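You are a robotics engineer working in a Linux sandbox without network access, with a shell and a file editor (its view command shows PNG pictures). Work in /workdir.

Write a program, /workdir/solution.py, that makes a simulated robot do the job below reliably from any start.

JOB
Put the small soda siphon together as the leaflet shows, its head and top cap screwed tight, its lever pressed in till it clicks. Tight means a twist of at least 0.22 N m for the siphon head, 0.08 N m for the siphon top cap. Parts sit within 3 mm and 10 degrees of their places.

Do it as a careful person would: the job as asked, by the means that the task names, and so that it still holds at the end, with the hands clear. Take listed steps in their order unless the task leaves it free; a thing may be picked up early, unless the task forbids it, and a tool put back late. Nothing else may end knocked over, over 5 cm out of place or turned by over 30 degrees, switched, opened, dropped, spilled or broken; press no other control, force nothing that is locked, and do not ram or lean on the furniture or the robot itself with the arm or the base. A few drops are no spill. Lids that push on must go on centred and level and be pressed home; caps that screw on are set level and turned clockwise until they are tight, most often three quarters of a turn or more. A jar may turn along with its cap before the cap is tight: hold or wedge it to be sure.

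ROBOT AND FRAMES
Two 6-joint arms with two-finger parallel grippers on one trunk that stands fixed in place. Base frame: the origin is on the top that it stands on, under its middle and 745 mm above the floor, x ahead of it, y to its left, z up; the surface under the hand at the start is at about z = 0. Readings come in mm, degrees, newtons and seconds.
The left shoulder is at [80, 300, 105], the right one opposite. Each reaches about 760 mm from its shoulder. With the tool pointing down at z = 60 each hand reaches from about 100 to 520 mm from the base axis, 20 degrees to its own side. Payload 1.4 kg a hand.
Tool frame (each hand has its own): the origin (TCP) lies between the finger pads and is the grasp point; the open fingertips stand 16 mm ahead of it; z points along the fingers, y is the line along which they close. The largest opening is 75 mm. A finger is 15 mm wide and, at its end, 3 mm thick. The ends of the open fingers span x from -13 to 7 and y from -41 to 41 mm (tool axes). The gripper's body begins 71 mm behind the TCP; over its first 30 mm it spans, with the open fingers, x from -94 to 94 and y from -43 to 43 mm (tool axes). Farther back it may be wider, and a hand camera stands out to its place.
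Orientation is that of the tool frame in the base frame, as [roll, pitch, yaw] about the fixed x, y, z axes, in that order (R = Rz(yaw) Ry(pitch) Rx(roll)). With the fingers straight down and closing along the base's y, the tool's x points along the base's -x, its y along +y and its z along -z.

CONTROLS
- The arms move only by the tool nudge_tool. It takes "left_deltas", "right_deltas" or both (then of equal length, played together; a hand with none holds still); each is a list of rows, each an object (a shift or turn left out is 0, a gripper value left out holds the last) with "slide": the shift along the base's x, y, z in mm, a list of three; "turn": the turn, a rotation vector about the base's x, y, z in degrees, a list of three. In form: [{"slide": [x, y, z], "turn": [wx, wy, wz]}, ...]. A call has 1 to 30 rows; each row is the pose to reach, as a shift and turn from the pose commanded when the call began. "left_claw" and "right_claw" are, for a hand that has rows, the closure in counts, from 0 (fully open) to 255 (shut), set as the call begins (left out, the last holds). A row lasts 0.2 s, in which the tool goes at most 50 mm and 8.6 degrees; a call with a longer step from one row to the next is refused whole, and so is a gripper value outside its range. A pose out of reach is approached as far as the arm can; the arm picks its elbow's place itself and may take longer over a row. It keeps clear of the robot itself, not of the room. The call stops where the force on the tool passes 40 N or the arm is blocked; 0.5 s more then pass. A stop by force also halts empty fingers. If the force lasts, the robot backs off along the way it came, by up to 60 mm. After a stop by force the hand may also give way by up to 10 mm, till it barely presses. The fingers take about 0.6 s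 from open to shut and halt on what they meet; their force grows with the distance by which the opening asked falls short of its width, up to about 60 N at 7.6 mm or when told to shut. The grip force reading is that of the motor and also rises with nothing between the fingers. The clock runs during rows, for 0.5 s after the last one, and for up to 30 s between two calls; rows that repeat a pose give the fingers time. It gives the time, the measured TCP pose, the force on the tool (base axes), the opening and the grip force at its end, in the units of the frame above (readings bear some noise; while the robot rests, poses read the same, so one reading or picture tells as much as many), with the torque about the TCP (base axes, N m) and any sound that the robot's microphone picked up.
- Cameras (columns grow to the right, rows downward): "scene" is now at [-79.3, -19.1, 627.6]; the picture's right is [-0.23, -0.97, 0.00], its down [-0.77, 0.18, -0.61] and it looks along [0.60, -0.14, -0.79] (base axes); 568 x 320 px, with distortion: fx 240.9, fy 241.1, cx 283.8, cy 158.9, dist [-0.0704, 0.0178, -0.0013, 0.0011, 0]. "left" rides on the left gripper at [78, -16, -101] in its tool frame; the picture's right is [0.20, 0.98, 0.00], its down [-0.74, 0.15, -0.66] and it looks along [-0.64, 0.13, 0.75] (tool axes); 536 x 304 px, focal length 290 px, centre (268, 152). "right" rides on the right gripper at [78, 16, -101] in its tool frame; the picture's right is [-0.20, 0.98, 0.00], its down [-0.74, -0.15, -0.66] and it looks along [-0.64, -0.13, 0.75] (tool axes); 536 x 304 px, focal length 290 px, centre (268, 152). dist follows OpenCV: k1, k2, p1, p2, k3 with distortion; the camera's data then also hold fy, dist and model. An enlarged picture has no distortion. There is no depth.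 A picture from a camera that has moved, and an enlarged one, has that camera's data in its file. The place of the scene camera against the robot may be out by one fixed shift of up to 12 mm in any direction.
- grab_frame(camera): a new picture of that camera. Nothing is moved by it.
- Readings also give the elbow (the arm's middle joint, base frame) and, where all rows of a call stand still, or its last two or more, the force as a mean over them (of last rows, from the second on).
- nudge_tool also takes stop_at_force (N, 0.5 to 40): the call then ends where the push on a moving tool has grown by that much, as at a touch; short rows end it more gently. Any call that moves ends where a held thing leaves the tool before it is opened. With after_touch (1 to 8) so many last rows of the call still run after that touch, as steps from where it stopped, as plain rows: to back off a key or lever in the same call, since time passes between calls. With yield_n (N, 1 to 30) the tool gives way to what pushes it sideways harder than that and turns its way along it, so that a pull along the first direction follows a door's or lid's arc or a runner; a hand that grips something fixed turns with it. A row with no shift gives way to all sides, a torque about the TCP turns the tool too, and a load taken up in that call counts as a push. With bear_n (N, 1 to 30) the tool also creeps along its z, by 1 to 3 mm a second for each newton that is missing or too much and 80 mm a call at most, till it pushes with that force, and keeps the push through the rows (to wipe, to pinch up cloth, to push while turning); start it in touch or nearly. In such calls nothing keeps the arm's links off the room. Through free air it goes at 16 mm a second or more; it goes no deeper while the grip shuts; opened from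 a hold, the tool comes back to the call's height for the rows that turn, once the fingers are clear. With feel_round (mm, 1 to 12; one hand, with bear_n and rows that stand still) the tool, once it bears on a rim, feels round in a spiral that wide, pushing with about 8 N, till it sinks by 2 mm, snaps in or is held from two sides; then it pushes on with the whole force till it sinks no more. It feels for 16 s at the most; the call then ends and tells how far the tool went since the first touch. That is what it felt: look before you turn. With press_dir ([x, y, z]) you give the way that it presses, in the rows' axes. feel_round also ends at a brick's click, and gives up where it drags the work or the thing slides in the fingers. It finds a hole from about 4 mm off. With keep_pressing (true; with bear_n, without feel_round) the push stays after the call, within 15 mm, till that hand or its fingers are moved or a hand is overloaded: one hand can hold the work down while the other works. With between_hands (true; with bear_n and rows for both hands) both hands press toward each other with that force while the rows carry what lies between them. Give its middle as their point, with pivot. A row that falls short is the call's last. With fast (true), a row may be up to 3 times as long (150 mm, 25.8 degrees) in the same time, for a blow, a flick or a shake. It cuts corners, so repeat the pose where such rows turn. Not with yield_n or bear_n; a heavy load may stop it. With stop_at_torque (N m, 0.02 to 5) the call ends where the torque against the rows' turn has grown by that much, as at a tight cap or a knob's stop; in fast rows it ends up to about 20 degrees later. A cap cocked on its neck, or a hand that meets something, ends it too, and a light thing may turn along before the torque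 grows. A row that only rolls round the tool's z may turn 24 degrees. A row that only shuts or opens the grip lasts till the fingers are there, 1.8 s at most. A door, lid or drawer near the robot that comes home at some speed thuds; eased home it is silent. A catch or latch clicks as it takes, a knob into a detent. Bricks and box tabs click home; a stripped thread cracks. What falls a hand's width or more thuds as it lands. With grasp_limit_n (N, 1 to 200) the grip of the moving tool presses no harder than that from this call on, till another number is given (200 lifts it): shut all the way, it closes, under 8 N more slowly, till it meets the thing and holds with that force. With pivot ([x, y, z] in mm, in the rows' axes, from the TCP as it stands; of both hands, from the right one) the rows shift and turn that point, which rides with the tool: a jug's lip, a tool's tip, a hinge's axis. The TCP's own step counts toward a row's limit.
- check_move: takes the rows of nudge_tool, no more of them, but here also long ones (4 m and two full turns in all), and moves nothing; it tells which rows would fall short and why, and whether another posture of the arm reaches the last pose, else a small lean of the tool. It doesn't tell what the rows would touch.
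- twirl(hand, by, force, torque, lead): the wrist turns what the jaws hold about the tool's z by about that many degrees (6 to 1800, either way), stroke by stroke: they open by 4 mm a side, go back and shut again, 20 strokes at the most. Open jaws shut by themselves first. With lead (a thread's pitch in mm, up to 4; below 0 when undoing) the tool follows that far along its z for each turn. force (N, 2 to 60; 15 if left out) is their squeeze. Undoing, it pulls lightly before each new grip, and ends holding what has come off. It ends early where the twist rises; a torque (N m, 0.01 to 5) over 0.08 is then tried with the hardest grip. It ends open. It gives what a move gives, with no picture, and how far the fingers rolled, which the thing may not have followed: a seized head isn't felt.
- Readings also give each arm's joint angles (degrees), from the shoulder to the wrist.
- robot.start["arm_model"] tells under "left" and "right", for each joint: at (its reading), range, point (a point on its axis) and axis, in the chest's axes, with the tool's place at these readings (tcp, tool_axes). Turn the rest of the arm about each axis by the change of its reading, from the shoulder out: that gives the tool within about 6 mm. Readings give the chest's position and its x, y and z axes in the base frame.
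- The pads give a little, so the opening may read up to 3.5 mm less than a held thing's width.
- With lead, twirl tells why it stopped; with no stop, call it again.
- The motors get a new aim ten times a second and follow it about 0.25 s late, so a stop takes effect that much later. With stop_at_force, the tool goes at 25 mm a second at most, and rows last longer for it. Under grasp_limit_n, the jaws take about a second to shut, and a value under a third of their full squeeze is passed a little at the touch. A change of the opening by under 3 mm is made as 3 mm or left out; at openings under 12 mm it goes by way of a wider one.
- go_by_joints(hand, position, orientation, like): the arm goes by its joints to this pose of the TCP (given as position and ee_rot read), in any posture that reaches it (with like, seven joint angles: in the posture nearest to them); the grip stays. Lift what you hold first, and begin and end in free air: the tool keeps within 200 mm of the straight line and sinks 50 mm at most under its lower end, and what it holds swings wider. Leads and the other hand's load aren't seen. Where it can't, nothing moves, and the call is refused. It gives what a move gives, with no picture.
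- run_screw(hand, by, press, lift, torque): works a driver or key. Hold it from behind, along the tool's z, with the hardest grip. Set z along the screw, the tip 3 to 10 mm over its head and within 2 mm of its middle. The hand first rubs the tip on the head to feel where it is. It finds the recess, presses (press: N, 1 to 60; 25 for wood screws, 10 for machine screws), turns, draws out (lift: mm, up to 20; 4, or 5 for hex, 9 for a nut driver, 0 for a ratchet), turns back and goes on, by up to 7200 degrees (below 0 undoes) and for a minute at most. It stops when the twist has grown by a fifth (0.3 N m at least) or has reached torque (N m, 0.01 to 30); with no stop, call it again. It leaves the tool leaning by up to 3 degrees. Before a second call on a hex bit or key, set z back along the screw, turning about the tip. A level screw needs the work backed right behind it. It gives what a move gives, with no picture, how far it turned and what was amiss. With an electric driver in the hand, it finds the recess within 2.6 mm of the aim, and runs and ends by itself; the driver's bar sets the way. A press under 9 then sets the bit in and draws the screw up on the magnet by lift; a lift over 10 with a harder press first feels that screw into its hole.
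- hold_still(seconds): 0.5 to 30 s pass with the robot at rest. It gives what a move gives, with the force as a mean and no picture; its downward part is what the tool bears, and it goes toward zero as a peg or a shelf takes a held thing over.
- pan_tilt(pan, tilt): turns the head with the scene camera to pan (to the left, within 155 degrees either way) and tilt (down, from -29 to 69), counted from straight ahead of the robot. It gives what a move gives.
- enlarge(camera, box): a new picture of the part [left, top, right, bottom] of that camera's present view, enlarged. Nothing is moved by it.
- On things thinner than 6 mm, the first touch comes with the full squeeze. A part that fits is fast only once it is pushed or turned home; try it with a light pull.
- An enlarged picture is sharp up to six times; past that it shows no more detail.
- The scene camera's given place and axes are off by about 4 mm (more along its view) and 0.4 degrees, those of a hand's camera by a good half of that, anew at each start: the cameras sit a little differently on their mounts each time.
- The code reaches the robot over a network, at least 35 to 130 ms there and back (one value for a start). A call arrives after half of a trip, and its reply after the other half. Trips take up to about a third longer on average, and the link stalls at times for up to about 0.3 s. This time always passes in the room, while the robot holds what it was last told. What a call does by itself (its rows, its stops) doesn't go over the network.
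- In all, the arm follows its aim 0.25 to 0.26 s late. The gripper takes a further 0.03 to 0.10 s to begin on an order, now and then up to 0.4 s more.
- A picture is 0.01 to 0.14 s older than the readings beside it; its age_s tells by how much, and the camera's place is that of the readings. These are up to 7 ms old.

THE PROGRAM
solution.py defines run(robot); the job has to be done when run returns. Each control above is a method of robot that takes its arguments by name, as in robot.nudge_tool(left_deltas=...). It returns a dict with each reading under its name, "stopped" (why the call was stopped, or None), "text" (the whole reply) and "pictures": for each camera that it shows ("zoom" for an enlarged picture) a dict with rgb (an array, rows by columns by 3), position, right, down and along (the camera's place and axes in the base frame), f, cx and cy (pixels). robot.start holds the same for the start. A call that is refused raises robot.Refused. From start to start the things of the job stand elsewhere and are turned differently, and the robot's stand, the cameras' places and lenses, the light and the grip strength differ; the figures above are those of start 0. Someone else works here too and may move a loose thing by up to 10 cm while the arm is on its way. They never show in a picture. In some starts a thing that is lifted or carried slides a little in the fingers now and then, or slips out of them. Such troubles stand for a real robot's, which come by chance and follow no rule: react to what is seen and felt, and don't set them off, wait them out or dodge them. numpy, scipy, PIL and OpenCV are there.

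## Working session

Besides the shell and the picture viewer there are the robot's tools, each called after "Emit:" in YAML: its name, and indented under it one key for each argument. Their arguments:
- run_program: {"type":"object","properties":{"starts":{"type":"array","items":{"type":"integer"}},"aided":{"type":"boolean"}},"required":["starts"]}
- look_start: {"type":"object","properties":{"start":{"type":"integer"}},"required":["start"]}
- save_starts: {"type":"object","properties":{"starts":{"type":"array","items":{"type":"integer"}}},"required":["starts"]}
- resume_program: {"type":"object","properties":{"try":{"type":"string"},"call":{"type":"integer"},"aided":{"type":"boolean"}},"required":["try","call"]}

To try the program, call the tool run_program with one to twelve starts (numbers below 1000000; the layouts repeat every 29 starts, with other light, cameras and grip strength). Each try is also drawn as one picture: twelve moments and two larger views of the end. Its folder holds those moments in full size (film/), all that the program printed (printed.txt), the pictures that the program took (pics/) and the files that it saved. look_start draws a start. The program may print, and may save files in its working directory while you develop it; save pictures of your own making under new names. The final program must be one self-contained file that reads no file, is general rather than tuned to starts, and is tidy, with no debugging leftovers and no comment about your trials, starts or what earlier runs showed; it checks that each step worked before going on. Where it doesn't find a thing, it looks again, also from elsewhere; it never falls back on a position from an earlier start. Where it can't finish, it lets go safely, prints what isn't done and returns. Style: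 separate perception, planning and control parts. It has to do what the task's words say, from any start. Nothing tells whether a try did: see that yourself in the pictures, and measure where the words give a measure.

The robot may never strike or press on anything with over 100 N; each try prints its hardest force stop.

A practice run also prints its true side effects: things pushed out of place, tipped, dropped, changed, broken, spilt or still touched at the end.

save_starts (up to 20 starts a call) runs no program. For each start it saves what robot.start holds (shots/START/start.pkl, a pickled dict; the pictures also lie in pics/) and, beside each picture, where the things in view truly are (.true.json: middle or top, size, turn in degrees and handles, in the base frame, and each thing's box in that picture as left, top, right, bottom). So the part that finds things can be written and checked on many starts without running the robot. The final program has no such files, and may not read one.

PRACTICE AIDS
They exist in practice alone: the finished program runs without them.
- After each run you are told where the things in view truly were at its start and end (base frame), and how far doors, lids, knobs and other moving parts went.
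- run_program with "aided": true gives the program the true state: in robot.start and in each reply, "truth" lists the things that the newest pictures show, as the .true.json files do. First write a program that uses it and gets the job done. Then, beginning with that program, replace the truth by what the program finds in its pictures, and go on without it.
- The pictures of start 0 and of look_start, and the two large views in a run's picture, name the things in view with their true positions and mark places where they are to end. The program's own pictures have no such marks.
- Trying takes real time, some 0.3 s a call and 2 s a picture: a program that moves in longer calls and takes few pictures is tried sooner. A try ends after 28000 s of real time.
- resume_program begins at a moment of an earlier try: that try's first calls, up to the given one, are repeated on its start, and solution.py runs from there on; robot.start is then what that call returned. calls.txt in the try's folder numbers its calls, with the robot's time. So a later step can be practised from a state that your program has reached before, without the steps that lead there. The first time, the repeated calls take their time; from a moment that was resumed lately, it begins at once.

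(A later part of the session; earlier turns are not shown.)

Emit:
run_program:
  starts: [15,10,13]
  aided: true

```text
start 15: the program ran to its end; ended at 341 s after 260 calls; force stops 0; side effects: none; picture: runs/007_start15/film.png
truly, at the start (base frame, mm): small siphon bottle middle [478.0, -17.0, 93.0], turned -20.0 degrees; neck seal middle [219.0, 100.0, 6.0], turned -179.0 degrees; dip tube middle [407.0, 160.0, 100.0], turned -113.0 degrees; valve plunger middle [174.0, -135.0, 19.0], turned 61.0 degrees; siphon head middle [132.0, 83.0, 15.0], turned 166.0 degrees; siphon lever middle [349.0, -91.0, 7.0], turned 28.0 degrees; siphon top cap middle [517.0, -291.0, 14.0], turned -64.0 degrees; tube stand middle [407.0, 160.0, 25.0], turned -113.0 degrees; siphon leaflet middle [599.0, 345.0, 133.0], turned -90.0 degrees; bicarbonate box middle [655.0, -570.0, 85.0], turned -100.0 degrees
truly, at the end (base frame, mm): small siphon bottle middle [478.0, -17.0, 93.0], turned -20.0 degrees; neck seal middle [219.0, 100.0, 6.0], turned -179.0 degrees; dip tube middle [407.0, 160.0, 100.0], turned -113.0 degrees; valve plunger middle [174.0, -135.0, 19.0], turned 61.0 degrees; siphon head middle [132.0, 83.0, 15.0], turned 166.0 degrees; siphon lever middle [349.0, -91.0, 7.0], turned 28.0 degrees; siphon top cap middle [517.0, -291.0, 14.0], turned -64.0 degrees; tube stand middle [407.0, 160.0, 25.0], turned -113.0 degrees; siphon leaflet middle [599.0, 345.0, 133.0], turned -90.0 degrees

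start 10: the program ran to its end; ended at 313 s after 255 calls; force stops 0; side effects: none; picture: runs/007_start10/film.png
truly, at the start (base frame, mm): small siphon bottle middle [130.0, -74.0, 93.0], turned -75.0 degrees; neck seal middle [157.0, 166.0, 6.0], turned 84.0 degrees; dip tube middle [335.0, 155.0, 100.0], turned -76.0 degrees; valve plunger middle [185.0, -246.0, 19.0], turned 142.0 degrees; valve spring middle [385.0, -234.0, 8.0], turned 156.0 degrees; siphon head middle [241.0, 282.0, 13.0], turned 96.0 degrees; siphon lever middle [252.0, -229.0, 7.0], turned 139.0 degrees; siphon top cap middle [432.0, 24.0, 14.0], turned -142.0 degrees; tube stand middle [335.0, 154.0, 25.0], turned -76.0 degrees; siphon leaflet middle [521.0, 444.0, 133.0], turned -86.0 degrees; bicarbonate box middle [555.0, -470.0, 85.0], turned -100.0 degrees
truly, at the end (base frame, mm): small siphon bottle middle [130.0, -74.0, 93.0], turned -75.0 degrees; neck seal middle [157.0, 166.0, 6.0], turned 84.0 degrees; dip tube middle [335.0, 155.0, 100.0], turned -76.0 degrees; valve plunger middle [185.0, -246.0, 19.0], turned 142.0 degrees; siphon head middle [241.0, 282.0, 13.0], turned 96.0 degrees; siphon lever middle [252.0, -229.0, 7.0], turned 139.0 degrees; siphon top cap middle [432.0, 24.0, 14.0], turned -142.0 degrees; tube stand middle [335.0, 154.0, 25.0], turned -76.0 degrees; siphon leaflet middle [521.0, 444.0, 133.0], turned -86.0 degrees; bicarbonate box middle [555.0, -470.0, 85.0], turned -100.0 degrees

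start 13: the program ran to its end; ended at 299 s after 257 calls; force stops 0; side effects: none; picture: runs/007_start13/film.png
truly, at the start (base frame, mm): small siphon bottle middle [365.0, -246.0, 93.0], turned -51.0 degrees; neck seal middle [491.0, 67.0, 6.0], turned 74.0 degrees; dip tube middle [364.0, 227.0, 100.0], turned -57.0 degrees; valve plunger middle [404.0, 90.0, 19.0], turned -30.0 degrees; valve spring middle [226.0, 236.0, 8.0], turned -55.0 degrees; siphon head middle [275.0, 354.0, 13.0], turned 107.0 degrees; siphon lever middle [501.0, -61.0, 7.0], turned 110.0 degrees; siphon top cap middle [238.0, 44.0, 14.0], turned 61.0 degrees; tube stand middle [364.0, 227.0, 25.0], turned -57.0 degrees; siphon leaflet middle [576.0, 434.0, 133.0], turned -95.0 degrees; bicarbonate box middle [655.0, -470.0, 85.0], turned -100.0 degrees
truly, at the end (base frame, mm): small siphon bottle middle [365.0, -246.0, 93.0], turned -51.0 degrees; neck seal middle [491.0, 67.0, 6.0], turned 74.0 degrees; dip tube middle [364.0, 227.0, 100.0], turned -57.0 degrees; valve plunger middle [404.0, 90.0, 19.0], turned -30.0 degrees; valve spring middle [226.0, 236.0, 8.0], turned -55.0 degrees; siphon head middle [275.0, 354.0, 13.0], turned 107.0 degrees; siphon lever middle [501.0, -61.0, 7.0], turned 110.0 degrees; siphon top cap middle [238.0, 44.0, 14.0], turned 61.0 degrees; tube stand middle [364.0, 227.0, 25.0], turned -57.0 degrees; siphon leaflet middle [576.0, 434.0, 133.0], turned -95.0 degrees
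```

```bash
cd /workdir; ls runs; grep -h -i -A3 "stop\|clock" runs/00[7-9]*/out.txt | cut -c1-250 | head -20; grep -h plan runs/00[7-9]*/out.txt | sort -k2 -n | tail -3
```

```text
002_start0
003_start0
004_start4
005_start0
006_start15
007_start10
007_start13
007_start15
plan 0.11094355583190918 11
plan 0.1354837417602539 7
plan 0.21108603477478027 9
```

```bash
cd /workdir; ls -la . src runs; wc -l src/*.py; cat build.sh
```

```text
.:
total 116
drwxr-xr-x  9 agent agent  4096 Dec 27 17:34 .
drwxr-xr-x 22 root  root   4096 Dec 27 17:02 ..
drwxr-xr-x  2 agent agent  4096 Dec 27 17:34 __pycache__
-rw-r--r--  1 agent agent   101 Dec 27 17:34 build.sh
-rw-r--r--  1 agent agent  3618 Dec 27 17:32 dev.py
-rw-r--r--  1 agent agent  2428 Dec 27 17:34 exp.py
-rw-r--r--  1 agent agent  1441 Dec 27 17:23 m1.py
-rw-r--r--  1 agent agent  2901 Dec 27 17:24 m2.py
-rw-r--r--  1 agent agent  1871 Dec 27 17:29 m3.py
-rw-r--r--  1 agent agent  4021 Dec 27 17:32 m4.py
-rw-r--r--  1 agent agent   757 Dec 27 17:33 m5.py
-rw-r--r--  1 agent agent   817 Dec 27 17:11 mont.py
drwxr-xr-x  2 agent agent  4096 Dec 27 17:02 pics
drwxr-xr-x 10 agent agent  4096 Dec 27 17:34 runs
drwxr-xr-x 22 agent agent  4096 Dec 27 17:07 shots
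-rw-r--r--  1 agent agent 40247 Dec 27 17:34 solution.py
drwxr-xr-x  2 agent agent  4096 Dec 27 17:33 src
drwxr-xr-x  3 agent agent  4096 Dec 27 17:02 start0
-rw-r--r--  1 agent agent   661 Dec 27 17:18 t1.py
drwxr-xr-x  2 agent agent  4096 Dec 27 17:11 tmp

runs:
total 40
drwxr-xr-x 10 agent agent 4096 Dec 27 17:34 .
drwxr-xr-x  9 agent agent 4096 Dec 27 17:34 ..
drwxr-xr-x  4 agent agent 4096 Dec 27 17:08 002_start0
drwxr-xr-x  4 agent agent 4096 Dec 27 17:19 003_start0
drwxr-xr-x  4 agent agent 4096 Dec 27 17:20 004_start4
drwxr-xr-x  4 agent agent 4096 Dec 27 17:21 005_start0
drwxr-xr-x  4 agent agent 4096 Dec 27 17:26 006_start15
drwxr-xr-x  4 agent agent 4096 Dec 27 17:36 007_start10
drwxr-xr-x  4 agent agent 4096 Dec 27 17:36 007_start13
drwxr-xr-x  4 agent agent 4096 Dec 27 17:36 007_start15

src:
total 52
drwxr-xr-x 2 agent agent  4096 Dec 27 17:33 .
drwxr-xr-x 9 agent agent  4096 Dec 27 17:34 ..
-rw-r--r-- 1 agent agent  6125 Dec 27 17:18 a_geom.py
-rw-r--r-- 1 agent agent  5537 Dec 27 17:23 b_shapes.py
-rw-r--r-- 1 agent agent  3403 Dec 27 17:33 c_parts.py
-rw-r--r-- 1 agent agent 11121 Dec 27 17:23 d_vision.py
-rw-r--r-- 1 agent agent  7840 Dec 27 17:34 e_collide.py
-rw-r--r-- 1 agent agent  3793 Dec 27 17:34 x_dev.py
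  186 src/a_geom.py
  126 src/b_shapes.py
   57 src/c_parts.py
  227 src/d_vision.py
  175 src/e_collide.py
   68 src/x_dev.py
  839 total
cd /workdir; cat src/[a-w]_*.py src/x_dev.py exp.py > solution.py; python3 -m py_compile solution.py
```

```bash
cd /workdir; cat src/a_geom.py src/b_shapes.py src/c_parts.py
```

```text
import math
import time

import cv2
import numpy as np
from scipy import ndimage
from scipy.spatial.transform import Rotation

# =====================================================================================
# Geometry: poses are 4 x 4 matrices, lengths are millimetres, angles are degrees
# =====================================================================================

SIDES = ('left', 'right')
EX, EY, EZ = np.eye(3)


def other(side):
    return 'right' if side == 'left' else 'left'


def unit(v):
    v = np.asarray(v, float)
    return v / max(np.linalg.norm(v), 1e-12)


def norm(v):
    return float(np.linalg.norm(v))


def wrap(angle):
    return (angle + 180.0) % 360.0 - 180.0


def cross(a, b):
    return np.array([a[1] * b[2] - a[2] * b[1], a[2] * b[0] - a[0] * b[2], a[0] * b[1] - a[1] * b[0]])


def rot(vector):
    """The rotation matrix of a rotation vector."""
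    return cv2.Rodrigues(np.radians(np.asarray(vector, float)))[0]


def rotvec(matrix):
    return Rotation.from_matrix(matrix[:3, :3]).as_rotvec(degrees=True)


def rot_x(angle):
    c, s = math.cos(math.radians(angle)), math.sin(math.radians(angle))
    return np.array([[1, 0, 0], [0, c, -s], [0, s, c]])


def rot_y(angle):
    c, s = math.cos(math.radians(angle)), math.sin(math.radians(angle))
    return np.array([[c, 0, s], [0, 1, 0], [-s, 0, c]])


def rot_z(angle):
    c, s = math.cos(math.radians(angle)), math.sin(math.radians(angle))
    return np.array([[c, -s, 0], [s, c, 0], [0, 0, 1]])


def pose(position=(0, 0, 0), rotation=None):
    T = np.eye(4)
    T[:3, 3] = position
    if rotation is not None:
        T[:3, :3] = rotation
    return T


def inv(T):
    return pose(-T[:3, :3].T @ T[:3, 3], T[:3, :3].T)


def apply(T, points):
    return np.asarray(points, float) @ T[:3, :3].T + T[:3, 3]


def shifted(T, by):
    return pose(T[:3, 3] + by, T[:3, :3])


def turned(T, rotation, about):
    """T turned by a rotation matrix about a point."""
    return pose(about + rotation @ (T[:3, 3] - about), rotation @ T[:3, :3])


def angle_between(a, b):
    return math.degrees(math.atan2(norm(cross(a, b)), float(np.dot(a, b))))


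def align(a, b):
    """The smallest rotation that takes direction a to direction b."""
    axis = cross(unit(a), unit(b))
    if norm(axis) < 1e-9:
        if np.dot(a, b) > 0:
            return np.eye(3)
        axis = cross(a, EX if abs(unit(a)[0]) < 0.9 else EY)
    return rot(unit(axis) * angle_between(a, b))


def heading(v):
    return math.degrees(math.atan2(v[1], v[0]))


def direction(angle):
    return np.array([math.cos(math.radians(angle)), math.sin(math.radians(angle)), 0.0])


def gap(A, B):
    """Distance and angle between two poses."""
    cosine = (np.trace(A[:3, :3].T @ B[:3, :3]) - 1) / 2
    return norm(A[:3, 3] - B[:3, 3]), math.degrees(math.acos(min(1.0, max(-1.0, cosine))))


def blend(A, B, t):
    turn = rotvec(B[:3, :3] @ A[:3, :3].T)
    return pose(A[:3, 3] + t * (B[:3, 3] - A[:3, 3]), rot(turn * t) @ A[:3, :3])


def hand_rotation(yaw, lean):
    """Fingers that close level and lean from straight down toward the heading yaw."""
    return rot_z(yaw) @ rot_y(180.0 - lean)


# =====================================================================================
# Kinematics: joints are (swing, shoulder, elbow, wrist pitch, wrist yaw, roll)
# =====================================================================================

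ARM_BASE = {'left': np.array([60.0, 300.0, 105.0]), 'right': np.array([60.0, -300.0, 105.0])}
SHOULDER_OUT, UPPER_ARM, WRIST_LINK = 20.0, 264.0, 74.0
FOREARM, FOREARM_BEND = math.hypot(60, 245), math.degrees(math.atan2(60, 245))
WRIST_TO_TCP = np.array([44.0, 0.0, 166.3])
JOINT_LOW = np.array([-148.0, -88.0, 2.0, -88.0, -88.0, -118.0])
JOINT_HIGH = np.array([148.0, 118.0, 175.0, 88.0, 88.0, 118.0])


def joint_frames(side, q):
    """Frames at the shoulder, the elbow, the wrist's pitch joint, the wrist's middle and the TCP."""
    swing = rot_z(q[0])
    shoulder = pose(ARM_BASE[side] + swing[:, 0] * SHOULDER_OUT, swing @ rot_y(q[1]))
    elbow = pose(apply(shoulder, (0, 0, UPPER_ARM)), swing @ rot_y(q[1] + q[2]))
    pitch = pose(apply(elbow, (-60, 0, 245)), swing @ rot_y(q[1] + q[2] + q[3]))
    wrist = pose(apply(pitch, (0, 0, WRIST_LINK)), pitch[:3, :3] @ rot_x(q[4]))
    tool = wrist[:3, :3] @ rot_z(q[5])
    return shoulder, elbow, pitch, wrist, pose(wrist[:3, 3] + tool @ WRIST_TO_TCP, tool)


def forward(side, q):
    return joint_frames(side, q)[-1]


def inverse(side, T):
    """The joint angles that reach a TCP pose, whatever their limits; None where the arm is too short."""
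    w = T[:3, 3] - T[:3, :3] @ WRIST_TO_TCP - ARM_BASE[side]
    swing = heading(w)
    R = rot_z(-swing) @ T[:3, :3]
    yaw = math.degrees(math.asin(max(-1.0, min(1.0, -R[1, 2]))))
    pitch = math.degrees(math.atan2(R[0, 2], R[2, 2]))
    pitch += 360.0 if pitch < -60 else 0.0
    roll = math.degrees(math.atan2(R[1, 0], R[1, 1]))
    out = math.hypot(w[0], w[1]) - SHOULDER_OUT - WRIST_LINK * math.sin(math.radians(pitch))
    up = w[2] - WRIST_LINK * math.cos(math.radians(pitch))
    cosine = (out * out + up * up - UPPER_ARM ** 2 - FOREARM ** 2) / (2 * UPPER_ARM * FOREARM)
    if abs(cosine) > 1:
        return None
    bend = math.acos(cosine)
    shoulder = math.degrees(math.atan2(out, up) - math.atan2(FOREARM * math.sin(bend), UPPER_ARM + FOREARM * cosine))
    elbow = math.degrees(bend) + FOREARM_BEND
    return np.array([swing, shoulder, elbow, pitch - shoulder - elbow, yaw, roll])


def joint_margin(q):
    """How far the nearest joint is from its limit, or the elbow from a straight arm."""
    if q is None:
        return -180.0
    return float(min(np.min(q - JOINT_LOW), np.min(JOINT_HIGH - q), q[2] - FOREARM_BEND - 12.0))


def read_joints(side, reply):
    j = reply[side + '_joint angles']
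    s = -1.0 if side == 'left' else 1.0
    return np.array([s * j[0], j[1], j[3], j[4], s * (j[5] - 90.0), s * j[6]])


def read_pose(side, reply):
    return pose(reply[side + '_position'], Rotation.from_euler('xyz', reply[side + '_ee_rot'], degrees=True).as_matrix())


# =====================================================================================
# Shapes: solids that know their inside and the edges that they show to an eye
# =====================================================================================

def _spaced(length, step):
    n = max(2, int(length / step))
    return (np.arange(n) + 0.5) / n


def _segment(a, b, step, weight=1.0):
    t = _spaced(norm(b - a), step)
    return a + t[:, None] * (b - a), np.tile(unit(b - a), (len(t), 1)), np.full(len(t), weight)


def _ring(r, z, step, weight=1.0):
    a = 2 * np.pi * _spaced(2 * np.pi * r, step)
    c, s = np.cos(a), np.sin(a)
    return np.c_[r * c, r * s, np.full(len(a), z)], np.c_[-s, c, 0 * a], np.full(len(a), weight)


def _limbs(r0, z0, r1, z1, eye, step, weight=1.0):
    """The two outlines of a cone's piece that stands on the z axis."""
    slope = (r1 - r0) / (z1 - z0)
    cosine = (r0 + slope * (eye[2] - z0)) / max(math.hypot(eye[0], eye[1]), 1e-6)
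    if abs(cosine) >= 1:
        return []
    sides = [direction(heading(eye) + sign * math.degrees(math.acos(cosine))) for sign in (-1, 1)]
    return [_segment(r0 * d + z0 * EZ, r1 * d + z1 * EZ, step, weight) for d in sides]


class Lathe:
    """A solid of revolution. Its profile is a list of (radius, height, weight of the ring's edge there)."""

    CELL = 0.1

    def __init__(self, profile, frame=None, outline=1.0):
        self.profile = np.array(profile, float)
        self.frame = np.eye(4) if frame is None else frame
        self.outline = outline
        self.low = self.profile[:, 1].min() - 1
        cells = (self.profile[:, :2] - (0, self.low)) / self.CELL
        self.raster = np.zeros((int(cells[:, 1].max()) + 10, int(cells[:, 0].max()) + 10), np.uint8)
        cv2.fillPoly(self.raster, [np.round(cells * 16).astype(np.int32)], 1, shift=4)
        self.raster = cv2.erode(self.raster, np.ones((3, 3), np.uint8))

    def inside(self, points):
        p = apply(inv(self.frame), points)
        col = np.minimum((np.hypot(p[..., 0], p[..., 1]) / self.CELL + 0.5).astype(int), self.raster.shape[1] - 1)
        row = np.clip(((p[..., 2] - self.low) / self.CELL + 0.5).astype(int), 0, self.raster.shape[0] - 1)
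        return self.raster[row, col] > 0

    def edges(self, eye, step):
        eye = apply(inv(self.frame), eye)
        found = [_ring(r, z, step, w) for r, z, w in self.profile if w > 0]
        for (r0, z0, _), (r1, z1, _) in zip(self.profile[:-1], self.profile[1:]):
            if z1 - z0 > 0.9 and self.outline:
                found += _limbs(r0, z0, r1, z1, eye, step, self.outline)
        return [(apply(self.frame, p), t @ self.frame[:3, :3].T, w) for p, t, w in found]


def rod(a, b, radius, end=0.0):
    a, b = np.array(a, float), np.array(b, float)
    length = norm(b - a)
    return Lathe([(0, 0, 0), (radius, 0, 0), (radius, length, end), (0, length, 0)], pose(a, align(EZ, b - a)))


class Block:
    """A convex solid between two end faces with the same number of corners."""

    def __init__(self, first, second, weight=1.0):
        self.first, self.second, self.weight = np.array(first, float), np.array(second, float), weight
        middle = np.vstack([self.first, self.second]).mean(0)
        n = len(self.first)
        faces = [self.first, self.second]
        faces += [np.array([self.first[i], self.first[(i + 1) % n], self.second[(i + 1) % n], self.second[i]]) for i in range(n)]
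        self.planes = []
        for face in faces:
            normal = unit(cross(face[2] - face[0], face[-1] - face[1]))
            normal *= np.sign(normal @ (face.mean(0) - middle))
            self.planes.append(np.append(normal, -normal @ face.mean(0)))
        self.planes = np.array(self.planes)

    def inside(self, points, skin=0.15):
        return (points @ self.planes[:, :3].T + self.planes[:, 3]).max(-1) < -skin

    def edges(self, eye, step):
        if not self.weight:
            return []
        pairs = list(zip(self.first, self.second))
        for face in (self.first, self.second):
            pairs += list(zip(face, np.roll(face, 1, 0)))
        return [_segment(a, b, step, self.weight) for a, b in pairs]


def box(x0, x1, y0, y1, z0, z1, weight=1.0):
    return Block(*[[(x, y0, z0), (x, y1, z0), (x, y1, z1), (x, y0, z1)] for x in (x0, x1)], weight)


class Shape:
    """Solids joined together, less a cut, with further straight edges."""

    RAY = np.cumsum(np.r_[0.5, 0.3 * 1.055 ** np.arange(56)])

    def __init__(self, solids, middle, cut=None, lines=(), round_=True):
        self.solids, self.middle, self.cut, self.round = solids, np.array(middle, float), cut, round_
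        self.lines = np.array(lines, float)

    def inside(self, points):
        hit = np.any([s.inside(points) for s in self.solids], 0)
        return hit & ~self.cut.inside(points, -0.1) if self.cut else hit

    def hides(self, points, eye):
        ray = eye - points
        ray /= np.linalg.norm(ray, axis=1)[:, None]
        return self.inside(points[:, None] + self.RAY[None, :, None] * ray[:, None]).any(1)

    def edges(self, eye, step):
        """Points, tangents and weights of the edges that the eye sees."""
        found = [e for s in self.solids for e in s.edges(eye, step)] + [_segment(a, b, step) for a, b in self.lines]
        points, tangents, weights = (np.concatenate(c) for c in zip(*found))
        keep = ~self.hides(points, eye)
        if self.cut:
            keep &= ~self.cut.inside(points)
        return points[keep], tangents[keep], weights[keep]


# =====================================================================================
# The parts. Each has its origin at its foot and z upward, as it sits in the siphon
# =====================================================================================

def _head():
    body = Lathe([(0, 25, 0), (15.3, 25, 0), (15.3, 1.2, 1), (16.3, 0, 0.6), (20, 0, 1), (20, 30, 1), (13, 33, 0.7),
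                  (13, 59, 1), (8.7, 59, 0.8), (8, 58, 0.4), (8, 34, 0), (0, 34, 0)])
    spout = [rod((14, 0, 24.8), (44, 0, 28.6), 4.0), rod((44, 0, 28.6), (55.5, 0, 13.5), 4.0, 1.0)]
    lines = [[(-12.6, -3.3, 46), (-12.6, 3.3, 46)]]
    for y in (-3.3, 3.3):
        lines += [[(-12.6, y, 46), (-12.6, y, 59)], [(-12.6, y, 59), (-8, y, 59)]]
    return Shape([body] + spout, (0, 0, 35), box(-20, -4, -3.3, 3.3, 46, 70), lines, round_=False)


def _lever():
    ring = Lathe([(3.1, 0, 0), (7.2, 0, 1), (7.2, 4.4, 1), (3.1, 4.4, 1)])
    ends = [[(x, -6.6, 0), (x, 6.6, 0), (x, 6.6, top), (x, -6.6, top)] for x, top in ((20.3, 8.4), (60, 14))]
    return Shape([ring, box(6, 21, -2.65, 2.65, 0, 4.4), Block(*ends)], (22, 0, 4), round_=False)


SHAPES = {
    'bottle': Shape([Lathe([(0, 0, 0), (31, 0, 0.3), (33, 3, 0), (33, 121, 0), (28.8, 137, 0), (14.1, 156.6, 0), (14.1, 172, 0),
                            (14.9, 172, 1), (14.9, 183.5, 0.7), (14.3, 185, 0.5), (9.3, 185, 0.4), (9, 160, 0), (0, 160, 0)])],
                    (0, 0, 178)),
    'seal': Shape([Lathe([(4.5, 0, 0), (8.5, 0, 1), (8.5, 6, 0), (14, 6, 1), (14, 11, 1), (5.6, 11, 0.7), (4.5, 10, 1)])], (0, 0, 8)),
    'tube': Shape([Lathe([(0, 0, 0), (4, 0, 1), (4, 165, 0), (10.8, 165, 1), (10.8, 168, 1), (6, 168, 0.5), (6, 175, 0.5),
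                          (5, 176, 0.5), (0, 176, 0)])], (0, 0, 168)),
    'head': _head(),
    'plunger': Shape([Lathe([(0, 0, 0), (6.8, 0, 1), (6.8, 3, 0), (7, 3, 1), (7, 12.2, 1), (2.55, 12.2, 0.5), (2.55, 37.1, 0.5),
                             (1.7, 38, 0.5), (0, 38, 0)])], (0, 0, 15)),
    'lever': _lever(),
    'spring': Shape([Lathe([(5.0, 0, 0), (6.4, 0, 1), (6.4, 15, 1), (5.0, 15, 1)])], (0, 0, 7.5)),
    'cap': Shape([Lathe([(0, 0, 0), (17, 0, 1), (17, 23.2, 1), (12, 25.7, 0), (6, 27.4, 0), (0, 28, 0)])], (0, 0, 14)),
    'stand': Shape([Lathe([(0, 0, 0), (40, 0, 1), (40, 10, 0.5), (38, 12, 0.5), (21, 12, 0.5), (21, 50, 1), (5, 50, 0.5)])], (0, 0, 25)),
}


def finger_shape(opening, edges=False):
    """Both fingers in the tool's frame: as a cover for what lies behind them, or with the edges that their camera sees."""
    solids, lines = [], []
    for s in (-1, 1):
        def at(x, out, z):
            return x, s * (opening / 2 + out), z

        def section(back, z, inner, outer):
            return [at(back, inner, z), at(6.3, inner, z), at(6.3, outer, z), at(back, outer, z)]
        if edges:
            outer = [at(5.8, 2.7, 14.2), at(5.8, 7.45, -12.1), at(5.7, 25.15, -54.2), at(5.7, 25.15, -61.8)]
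            lines += list(zip(outer, outer[1:]))
            if opening > 40:
                lines += [(at(5.8, -0.3, 14.2), at(-7.2, 0, 14.2)), (at(-7.2, 0, 14.2), at(-42, 1.7, -26))]
        else:
            middle = section(-31, -12, 0.5, 8.2)
            solids += [Block(section(-7.7, 15, -0.4, 3.2), middle, 0), Block(middle, section(-75, -62, 2.5, 29), 0)]
    return Shape(solids or [box(0, 1, 0, 1, -200, -199, 0)], (0, 0, -5), lines=lines, round_=False)
```

```bash
cd /workdir; cat src/d_vision.py src/e_collide.py
```

```text
# =====================================================================================
# Perception: fitting shapes to the edges in pictures
# =====================================================================================

class View:
    """A picture with its camera. The camera's frame has x to the right, y down and z along the view."""

    def __init__(self, picture, frame=None):
        self.rgb = np.ascontiguousarray(picture['rgb'])
        self.frame = self.given_frame(picture) if frame is None else frame
        self.f = np.array([picture['f'], picture.get('fy', picture['f'])], float)
        self.centre = np.array([picture['cx'], picture['cy']], float) - 0.5
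        self.dist = np.array(picture['dist'], float) if picture.get('dist') is not None else None
        self.size = np.array(self.rgb.shape[1::-1])
        self.covers = []
        self._tone = {}

    @staticmethod
    def given_frame(picture):
        u, _, vt = np.linalg.svd(np.array([picture['right'], picture['down'], picture['along']], float).T)
        return pose(picture['position'], u @ vt)

    @property
    def eye(self):
        return self.frame[:3, 3]

    def project(self, points):
        p = (np.asarray(points, float) - self.eye) @ self.frame[:3, :3]
        xy = p[..., :2] / np.maximum(p[..., 2:], 1.0)
        if self.dist is not None:
            k1, k2, p1, p2, k3 = self.dist
            x, y = xy[..., 0], xy[..., 1]
            r2 = np.minimum(x * x + y * y, 4.0)
            scale = 1 + r2 * (k1 + r2 * (k2 + r2 * k3))
            xy = np.stack([x * scale + 2 * p1 * x * y + p2 * (r2 + 2 * x * x),
                           y * scale + p1 * (r2 + 2 * y * y) + 2 * p2 * x * y], -1)
        return xy * self.f + self.centre

    def ray(self, pixel):
        xy = (np.asarray(pixel, float) - self.centre) / self.f
        if self.dist is not None:
            xy = cv2.undistortPoints(xy.reshape(1, 1, 2), np.eye(3), self.dist).ravel()
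        return unit(self.frame[:3, :3] @ np.append(xy, 1.0))

    def on_level(self, pixel, height):
        d = self.ray(pixel)
        return self.eye + d * (height - self.eye[2]) / min(d[2], -1e-3)

    def depth(self, point):
        return float((point - self.eye) @ self.frame[:3, 2])

    def scale(self, point):
        """Pixels to the millimetre."""
        return self.f[0] / max(self.depth(point), 20.0)

    def holds(self, pixels, border=3):
        return np.all((pixels >= border) & (pixels <= self.size - 1 - border), -1)

    def tone(self, blur):
        """Brightness and two colour differences, all relative, so that the exposure matters little."""
        if blur not in self._tone:
            log = np.log(cv2.GaussianBlur(self.rgb.astype(np.float32), (0, 0), blur) + 25.0)
            r, g, b = log[..., 0], log[..., 1], log[..., 2]
            self._tone[blur] = np.dstack([0.3 * r + 0.5 * g + 0.2 * b, 1.1 * (r - g), 1.3 * (0.5 * (r + g) - b)])
        return self._tone[blur]


class Edges:
    """The edges of a shape that one view should show."""

    def __init__(self, view, shape, T, spacing=5.0, covers=()):
        step = max(spacing / view.scale(apply(T, shape.middle)), 0.25)
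        points, tangents, weights = shape.edges(apply(inv(T), view.eye), step)
        world = apply(T, points)
        keep = view.holds(view.project(world)) & ((world - view.eye) @ view.frame[:3, 2] > 5)
        for cover, where in list(covers) + view.covers:
            back = inv(where)
            if keep.any():
                keep[keep] = ~cover.hides(apply(back, world[keep]), apply(back, view.eye))
        self.view, self.points, self.tangents, self.weights = view, points[keep], tangents[keep], weights[keep]

    def __len__(self):
        return len(self.points)

    def pixels(self, T):
        """Where the edge points lie in the picture, and the normals there."""
        at = self.view.project(apply(T, self.points))
        along = self.view.project(apply(T, self.points + 0.05 * self.tangents)) - at
        along /= np.maximum(np.linalg.norm(along, axis=1)[:, None], 1e-9)
        return at, np.c_[-along[:, 1], along[:, 0]]

    def search(self, T, reach):
        """Along each normal: the offset of the likeliest edge in the picture, and how clear that edge is."""
        at, normals = self.pixels(T)
        steps = np.arange(-math.ceil(reach) - 1.0, math.ceil(reach) + 1.01, 0.5)
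        tone = self.view.tone(0.8 if reach < 5 else 1.2)
        profile = 0
        for slide in (-2.0, 0.0, 2.0):
            grid = (at + slide * np.c_[normals[:, 1], -normals[:, 0]])[:, None] + steps[None, :, None] * normals[:, None]
            profile = profile + cv2.remap(tone, grid.astype(np.float32), None, cv2.INTER_LINEAR, borderMode=cv2.BORDER_REPLICATE) / 3
        slope = np.linalg.norm(profile[:, 2:] - profile[:, :-2], axis=2)
        peak = (slope[:, 1:-1] >= slope[:, :-2]) & (slope[:, 1:-1] > slope[:, 2:])
        clear = slope[:, 1:-1] ** 2 / (slope[:, 1:-1] ** 2 + 0.035 ** 2)
        best = np.argmax(peak * np.sqrt(slope[:, 1:-1]) * clear * np.exp(-(steps[2:-2] / reach) ** 2), 1)
        i = np.arange(len(at))
        a, b, c = slope[i, best], slope[i, best + 1], slope[i, best + 2]
        offset = steps[2:-2][best] + 0.25 * np.clip((a - c) / np.minimum(a - 2 * b + c, -1e-9), -1, 1)
        return at + offset[:, None] * normals, normals, clear[i, best] * peak[i, best]


class Fit:
    """A fitted pose, with the share of its edges that were found and its covariance (shift, turn)."""

    def __init__(self, T, score=0.0, count=0, covariance=None):
        self.T, self.score, self.count = T, score, count
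        self.covariance = np.eye(6) * 1e4 if covariance is None else covariance

    @property
    def position(self):
        return self.T[:3, 3]

    @property
    def axis(self):
        return self.T[:3, 2]


def stiffness(shift=10.0, lean=5.0, spin=10.0, axis=EZ, rise=None):
    """The weight of a guess at a pose, from its spread across and along an axis."""
    along = np.outer(axis, axis)
    across = np.eye(3) - along
    K = np.zeros((6, 6))
    K[:3, :3] = across / shift ** 2 + along / (shift if rise is None else rise) ** 2
    K[3:, 3:] = across / lean ** 2 + along / spin ** 2
    return K


def refine(views, shape, start, guess=None, K=None, reaches=(8, 5, 3, 2, 1.5), covers=()):
    """Move a shape till its edges lie on those of the pictures. The guess, with its weight K, steadies it."""
    T = start.copy()
    guess = start if guess is None else guess
    K = stiffness() if K is None else K
    H = K
    for reach in reaches:
        edges = [e for e in (Edges(v, shape, T, covers=covers) for v in views) if len(e) > 3]
        if not edges:
            return Fit(T)
        for _ in range(2):
            marks = [e.search(T, reach) for e in edges]
            for _ in range(3):
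                middle = apply(T, shape.middle)
                H = K.copy()
                g = K @ np.r_[apply(guess, shape.middle) - middle, rotvec(guess[:3, :3] @ T[:3, :3].T)]
                for e, (target, normals, clear) in zip(edges, marks):
                    world = apply(T, e.points)
                    at = e.view.project(world)
                    miss = ((target - at) * normals).sum(1)
                    push = np.stack([((e.view.project(world + 0.01 * d) - at) * normals).sum(1) * 100 for d in np.eye(3)], 1)
                    J = np.c_[push, np.radians(np.cross(world - middle, push))]
                    spread = 0.3 * reach
                    w = e.weights * clear / (1 + (miss / spread) ** 2) ** 2 / (spread + 0.5) ** 2
                    H += (J.T * w) @ J
                    g += J.T @ (w * miss)
                step = np.linalg.solve(H, g)
                T = shifted(turned(T, rot(step[3:]), middle), step[:3])
    score, count = judge(views, shape, T, covers)
    return Fit(T, score, count, np.linalg.inv(H))


def judge(views, shape, T, covers=()):
    """The share of a shape's edges that the pictures show in their places, and the number looked for."""
    found = total = 0.0
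    for e in (Edges(v, shape, T, covers=covers) for v in views):
        if len(e):
            target, normals, clear = e.search(T, 3.0)
            miss = ((target - e.pixels(T)[0]) * normals).sum(1)
            found += float((e.weights * clear * np.exp(-(miss / 1.3) ** 2)).sum())
            total += float(e.weights.sum())
    return found / max(total, 8.0), total


def direction_maps(view, shrink):
    """For eight directions: how much like an edge across that direction each pixel of the shrunk picture is."""
    key = ('directions', shrink)
    if key not in view._tone:
        tone = cv2.resize(view.tone(0.8 if shrink < 2 else 1.2), None, fx=1 / shrink, fy=1 / shrink, interpolation=cv2.INTER_AREA)
        gx, gy = (cv2.Sobel(tone, cv2.CV_32F, *d, scale=1 / 8) for d in ((1, 0), (0, 1)))
        xx, yy, xy = (gx * gx).sum(2), (gy * gy).sum(2), (gx * gy).sum(2)
        maps = []
        for a in np.arange(8) * np.pi / 8:
            across = (xx - yy) * math.cos(2 * a) + 2 * xy * math.sin(2 * a)
            likeness = np.maximum(across / (xx + yy + 0.035 ** 2), 0) ** 1.5
            maps.append(cv2.GaussianBlur(cv2.dilate(likeness.astype(np.float32), np.ones((2, 2), np.uint8)), (0, 0), 0.8))
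        view._tone[key] = maps
    return view._tone[key]


def slide_search(view, shape, T, reach, shrink=2, covers=(), keep=2):
    """Slide a shape's edges over the picture by up to reach millimetres; gives the best (score, pose) pairs."""
    edges = Edges(view, shape, T, spacing=3.0 * shrink, covers=covers)
    if len(edges) < 8:
        return []
    middle = apply(T, shape.middle)
    n = min(int(reach * view.scale(middle) / shrink) + 1, 150)
    maps = [cv2.copyMakeBorder(m, n + 1, n + 1, n + 1, n + 1, cv2.BORDER_CONSTANT, value=0.15) for m in direction_maps(view, shrink)]
    at, normals = edges.pixels(T)
    bins = np.round(np.arctan2(normals[:, 1], normals[:, 0]) * 8 / np.pi).astype(int) % 8
    total = np.zeros((2 * n + 1, 2 * n + 1), np.float32)
    for (x, y), b, w in zip(np.round((at + 0.5) / shrink).astype(int), bins, edges.weights):
        total += np.float32(w) * maps[b][y + 1:y + 2 * n + 2, x + 1:x + 2 * n + 2]
    total /= edges.weights.sum()
    found = []
    for _ in range(keep):
        y, x = np.unravel_index(np.argmax(total), total.shape)
        ray = view.ray(view.project(middle) + shrink * np.array([x - n, y - n]))
        found.append((float(total[y, x]), shifted(T, view.eye + ray * norm(middle - view.eye) - middle)))
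        total[max(y - 3, 0):y + 4, max(x - 3, 0):x + 4] = 0
    return found


def locate(views, shape, guesses, reach, K, covers=(), tries=4, shrink=2):
    """Find a shape near any of the guessed poses. The first view is searched, and all of them fit it."""
    starts = [(score, T, guess) for guess in guesses for score, T in slide_search(views[0], shape, guess, reach, shrink, covers)]
    starts.sort(key=lambda s: -s[0])
    fits = [refine(views, shape, T, guess, K, covers=covers) for _, T, guess in starts[:tries]]
    return max(fits, key=lambda f: f.score, default=Fit(guesses[0]))


# =====================================================================================
# Planning: the arms as balls, the things round them as distance functions
# =====================================================================================

LINK_BALLS = [
    [(0, 0, 60, 40), (0, 0, 110, 34), (0, 0, 160, 34), (0, 0, 210, 42), (0, 0, 264, 50)],
    [(-55, 0, 10, 48), (-60, 0, 60, 40), (-60, 0, 110, 32), (-60, 0, 155, 30), (-60, 0, 200, 32), (-60, 0, 245, 42)],
    [(-10, 0, 35, 30), (-55, 0, 40, 28), (-62, 0, 74, 40)],
    [(0, 0, 0, 33), (0, 0, 35, 31), (0, 0, 60, 30)],
]
FIRST_WRIST_BALL = len(LINK_BALLS[0]) + len(LINK_BALLS[1])
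FIRST_HAND_BALL = sum(len(b) for b in LINK_BALLS)


def hand_balls(side, opening):
    """The gripper with its camera, in the tool's frame. The fingers' balls come last."""
    balls = [(x, y, -82, 20) for x in (-76, -44, -12) for y in (-26, 0, 26)]
    beside = -1 if side == 'left' else 1
    balls += [(x, beside * (x + 44) / 7.5, -112, r) for x, r in ((5, 14), (30, 13), (55, 13), (84, 20))]
    for s in (-1, 1):
        finger = [(x, 15, -55, 14) for x in (-79, -55, -30, -6)]
        finger += [(-47, 9, -38, 10), (-26, 9, -36, 11), (-3, 9, -36, 10), (-30, 5, -21, 7), (-15, 5, -20, 7), (0, 5, -20, 7)]
        finger += [(-17, 3, -6, 5), (-7, 3, -6, 5), (2, 3, -6, 5), (-10, 2, 4, 4), (3, 2, 4, 4), (-4, 1.5, 13, 2.5), (4.5, 1.5, 13, 2.5)]
        balls += [(x, s * (opening / 2 + y), z, r) for x, y, z, r in finger]
    return np.array(balls, float)


FIRST_FINGER_BALL = FIRST_HAND_BALL + 13


def _turns(angles, axis):
    c, s = np.cos(np.radians(angles)), np.sin(np.radians(angles))
    i, j = (axis + 1) % 3, (axis + 2) % 3
    R = np.zeros((len(angles), 3, 3))
    R[:, axis, axis], R[:, i, i], R[:, j, j], R[:, i, j], R[:, j, i] = 1, c, c, -s, s
    return R


def arm_balls(side, joints, hand):
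    """Centres (postures x balls x 3) and radii of an arm's balls, with those of its hand and load."""
    q = np.atleast_2d(joints)
    swing = _turns(q[:, 0], 2)
    R = [swing @ _turns(q[:, 1:k].sum(1), 1) for k in (2, 3, 4)]
    R.append(R[2] @ _turns(q[:, 4], 0) @ _turns(q[:, 5], 2))
    p = [ARM_BASE[side] + SHOULDER_OUT * swing[:, :, 0]]
    for turn, step in zip(R, ((0, 0, UPPER_ARM), (-60, 0, 245), (0, 0, WRIST_LINK), WRIST_TO_TCP)):
        p.append(p[-1] + turn @ np.array(step, float))
    groups = [np.array(b, float) for b in LINK_BALLS] + [hand]
    centres = [at[:, None] + b[:, :3] @ turn.transpose(0, 2, 1) for at, turn, b in zip(p, R + R[-1:], groups)]
    return np.concatenate(centres, 1), np.concatenate([b[:, 3] for b in groups])


class Column:
    """An upright cylinder."""

    def __init__(self, at, radius, top, foot=-50.0):
        self.at, self.radius, self.top, self.foot = np.array(at[:2], float), radius, top, foot

    def distance(self, p):
        out = np.hypot(p[..., 0] - self.at[0], p[..., 1] - self.at[1]) - self.radius
        up = np.maximum(p[..., 2] - self.top, self.foot - p[..., 2])
        return np.where((out > 0) & (up > 0), np.hypot(out, up), np.maximum(out, up))


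class Planes:
    """A convex solid, given by its faces' outward normals and offsets."""

    def __init__(self, planes, T=None):
        self.planes = np.array(planes, float).reshape(-1, 4) @ (np.eye(4) if T is None else inv(T))

    def distance(self, p):
        return (p @ self.planes[:, :3].T + self.planes[:, 3]).max(-1)


class Balls:
    def __init__(self, centres, radii):
        self.centres, self.radii = np.array(centres, float), np.array(radii, float)

    def distance(self, p):
        flat = p.reshape(-1, 3)
        square = (flat * flat).sum(1)[:, None] - 2 * flat @ self.centres.T + (self.centres ** 2).sum(1)
        return (np.sqrt(np.maximum(square, 0)) - self.radii).min(1).reshape(p.shape[:-1])


TRUNK = [Column((0, 0), 48, 60), Balls([(-z / 8, 0, z) for z in range(60, 660, 30)], [32] * 20)]
BASE_COLUMN = {side: Column(ARM_BASE[side], 50, 140) for side in SIDES}


def self_clearance(side, centres, radii):
    """How far an arm's wrist and hand stay from its own base and upper arm."""
    ends, sizes = centres[:, FIRST_WRIST_BALL + 1:], radii[FIRST_WRIST_BALL + 1:]
    upper = len(LINK_BALLS[0])
    between = np.linalg.norm(ends[:, :, None] - centres[:, None, :upper], axis=3) - radii[:upper]
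    return (np.minimum(between.min(2), BASE_COLUMN[side].distance(ends)) - sizes).min(1)


class Space:
    """What one arm, with what it holds, has to keep clear of. Obstacles come as (obstacle, margin, whether fingers count)."""

    def __init__(self, side, hand, obstacles):
        self.side, self.hand, self.obstacles = side, hand, obstacles

    def gaps(self, joints):
        """For each posture and obstacle: the free distance beyond the margin. The arm itself is the last obstacle."""
        centres, radii = arm_balls(self.side, joints, self.hand)
        found = []
        for obstacle, margin, fingers in self.obstacles:
            n = None if fingers else FIRST_FINGER_BALL
            found.append((obstacle.distance(centres[:, :n]) - radii[:n]).min(1) - margin)
        return np.stack(found + [self_clearance(self.side, centres, radii) - 8], 1)

    def clearance(self, joints):
        return self.gaps(joints).min(1)


JOINT_SWEEP = np.array([8.0, 8.0, 7.0, 4.5, 3.5, 2.5])


def between_joints(a, b, step=14.0):
    n = max(1, math.ceil(norm((b - a) * JOINT_SWEEP) / step))
    return a + (b - a) * np.linspace(0, 1, n + 1)[:, None]


def plan_path(space, start, goal, margin, effort=500):
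    """Corners of a path in the joints that keeps the margin, or near its ends as much as these do; None if there is none."""
    ends = np.array([start, goal])
    slack = np.minimum(space.gaps(ends), margin) - 2.0

    def free(a, b):
        q = between_joints(a, b)
        away = np.linalg.norm((q[:, None] - ends) * JOINT_SWEEP, axis=2)
        needed = np.minimum((slack + 0.08 * np.maximum(away - 20, 0)[:, :, None]).min(1), margin)
        return bool(np.all(space.gaps(q) >= needed))

    if free(start, goal):
        return [start, goal]
    rng = np.random.default_rng(int(abs(start.sum() * 100)))
    low, high = JOINT_LOW + 4, JOINT_HIGH - 4
    low[2] = 30.0
    trees = [([start], [-1]), ([goal], [-1])]

    def grow(tree, target, stride):
        nodes, parents = tree
        i = int(np.argmin(np.linalg.norm((np.array(nodes) - target) * JOINT_SWEEP, axis=1)))
        length = norm((target - nodes[i]) * JOINT_SWEEP)
        new = target if length <= stride else nodes[i] + (target - nodes[i]) * stride / length
        if not free(nodes[i], new):
            return None
        nodes.append(new)
        parents.append(i)
        return new

    def branch(tree):
        nodes, parents = tree
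        chain = [len(nodes) - 1]
        while parents[chain[-1]] >= 0:
            chain.append(parents[chain[-1]])
        return [nodes[i] for i in chain]

    for turn in range(effort):
        centre = start + (goal - start) * rng.random() + (0, -15, -10, 0, 0, 0)
        sample = np.clip(centre + rng.normal(size=6) * (15 + 0.12 * turn), low, high)
        new = grow(trees[turn % 2], sample, 260.0)
        if new is not None and grow(trees[1 - turn % 2], new, 1e9) is not None:
            path = branch(trees[0])[::-1] + branch(trees[1])[1:]
            for _ in range(25):
                dense = np.vstack([between_joints(a, b, 60.0)[:-1] for a, b in zip(path, path[1:])] + [goal])
                owner = np.concatenate([np.full(len(between_joints(a, b, 60.0)) - 1, k) for k, (a, b) in enumerate(zip(path, path[1:]))])
                i, j = np.sort(rng.integers(0, len(owner), 2))
                if owner[i] < owner[j] and free(dense[i], dense[j]):
                    path = path[:owner[i] + 1] + [dense[i], dense[j]] + path[owner[j] + 1:]
            return path
    return None
```

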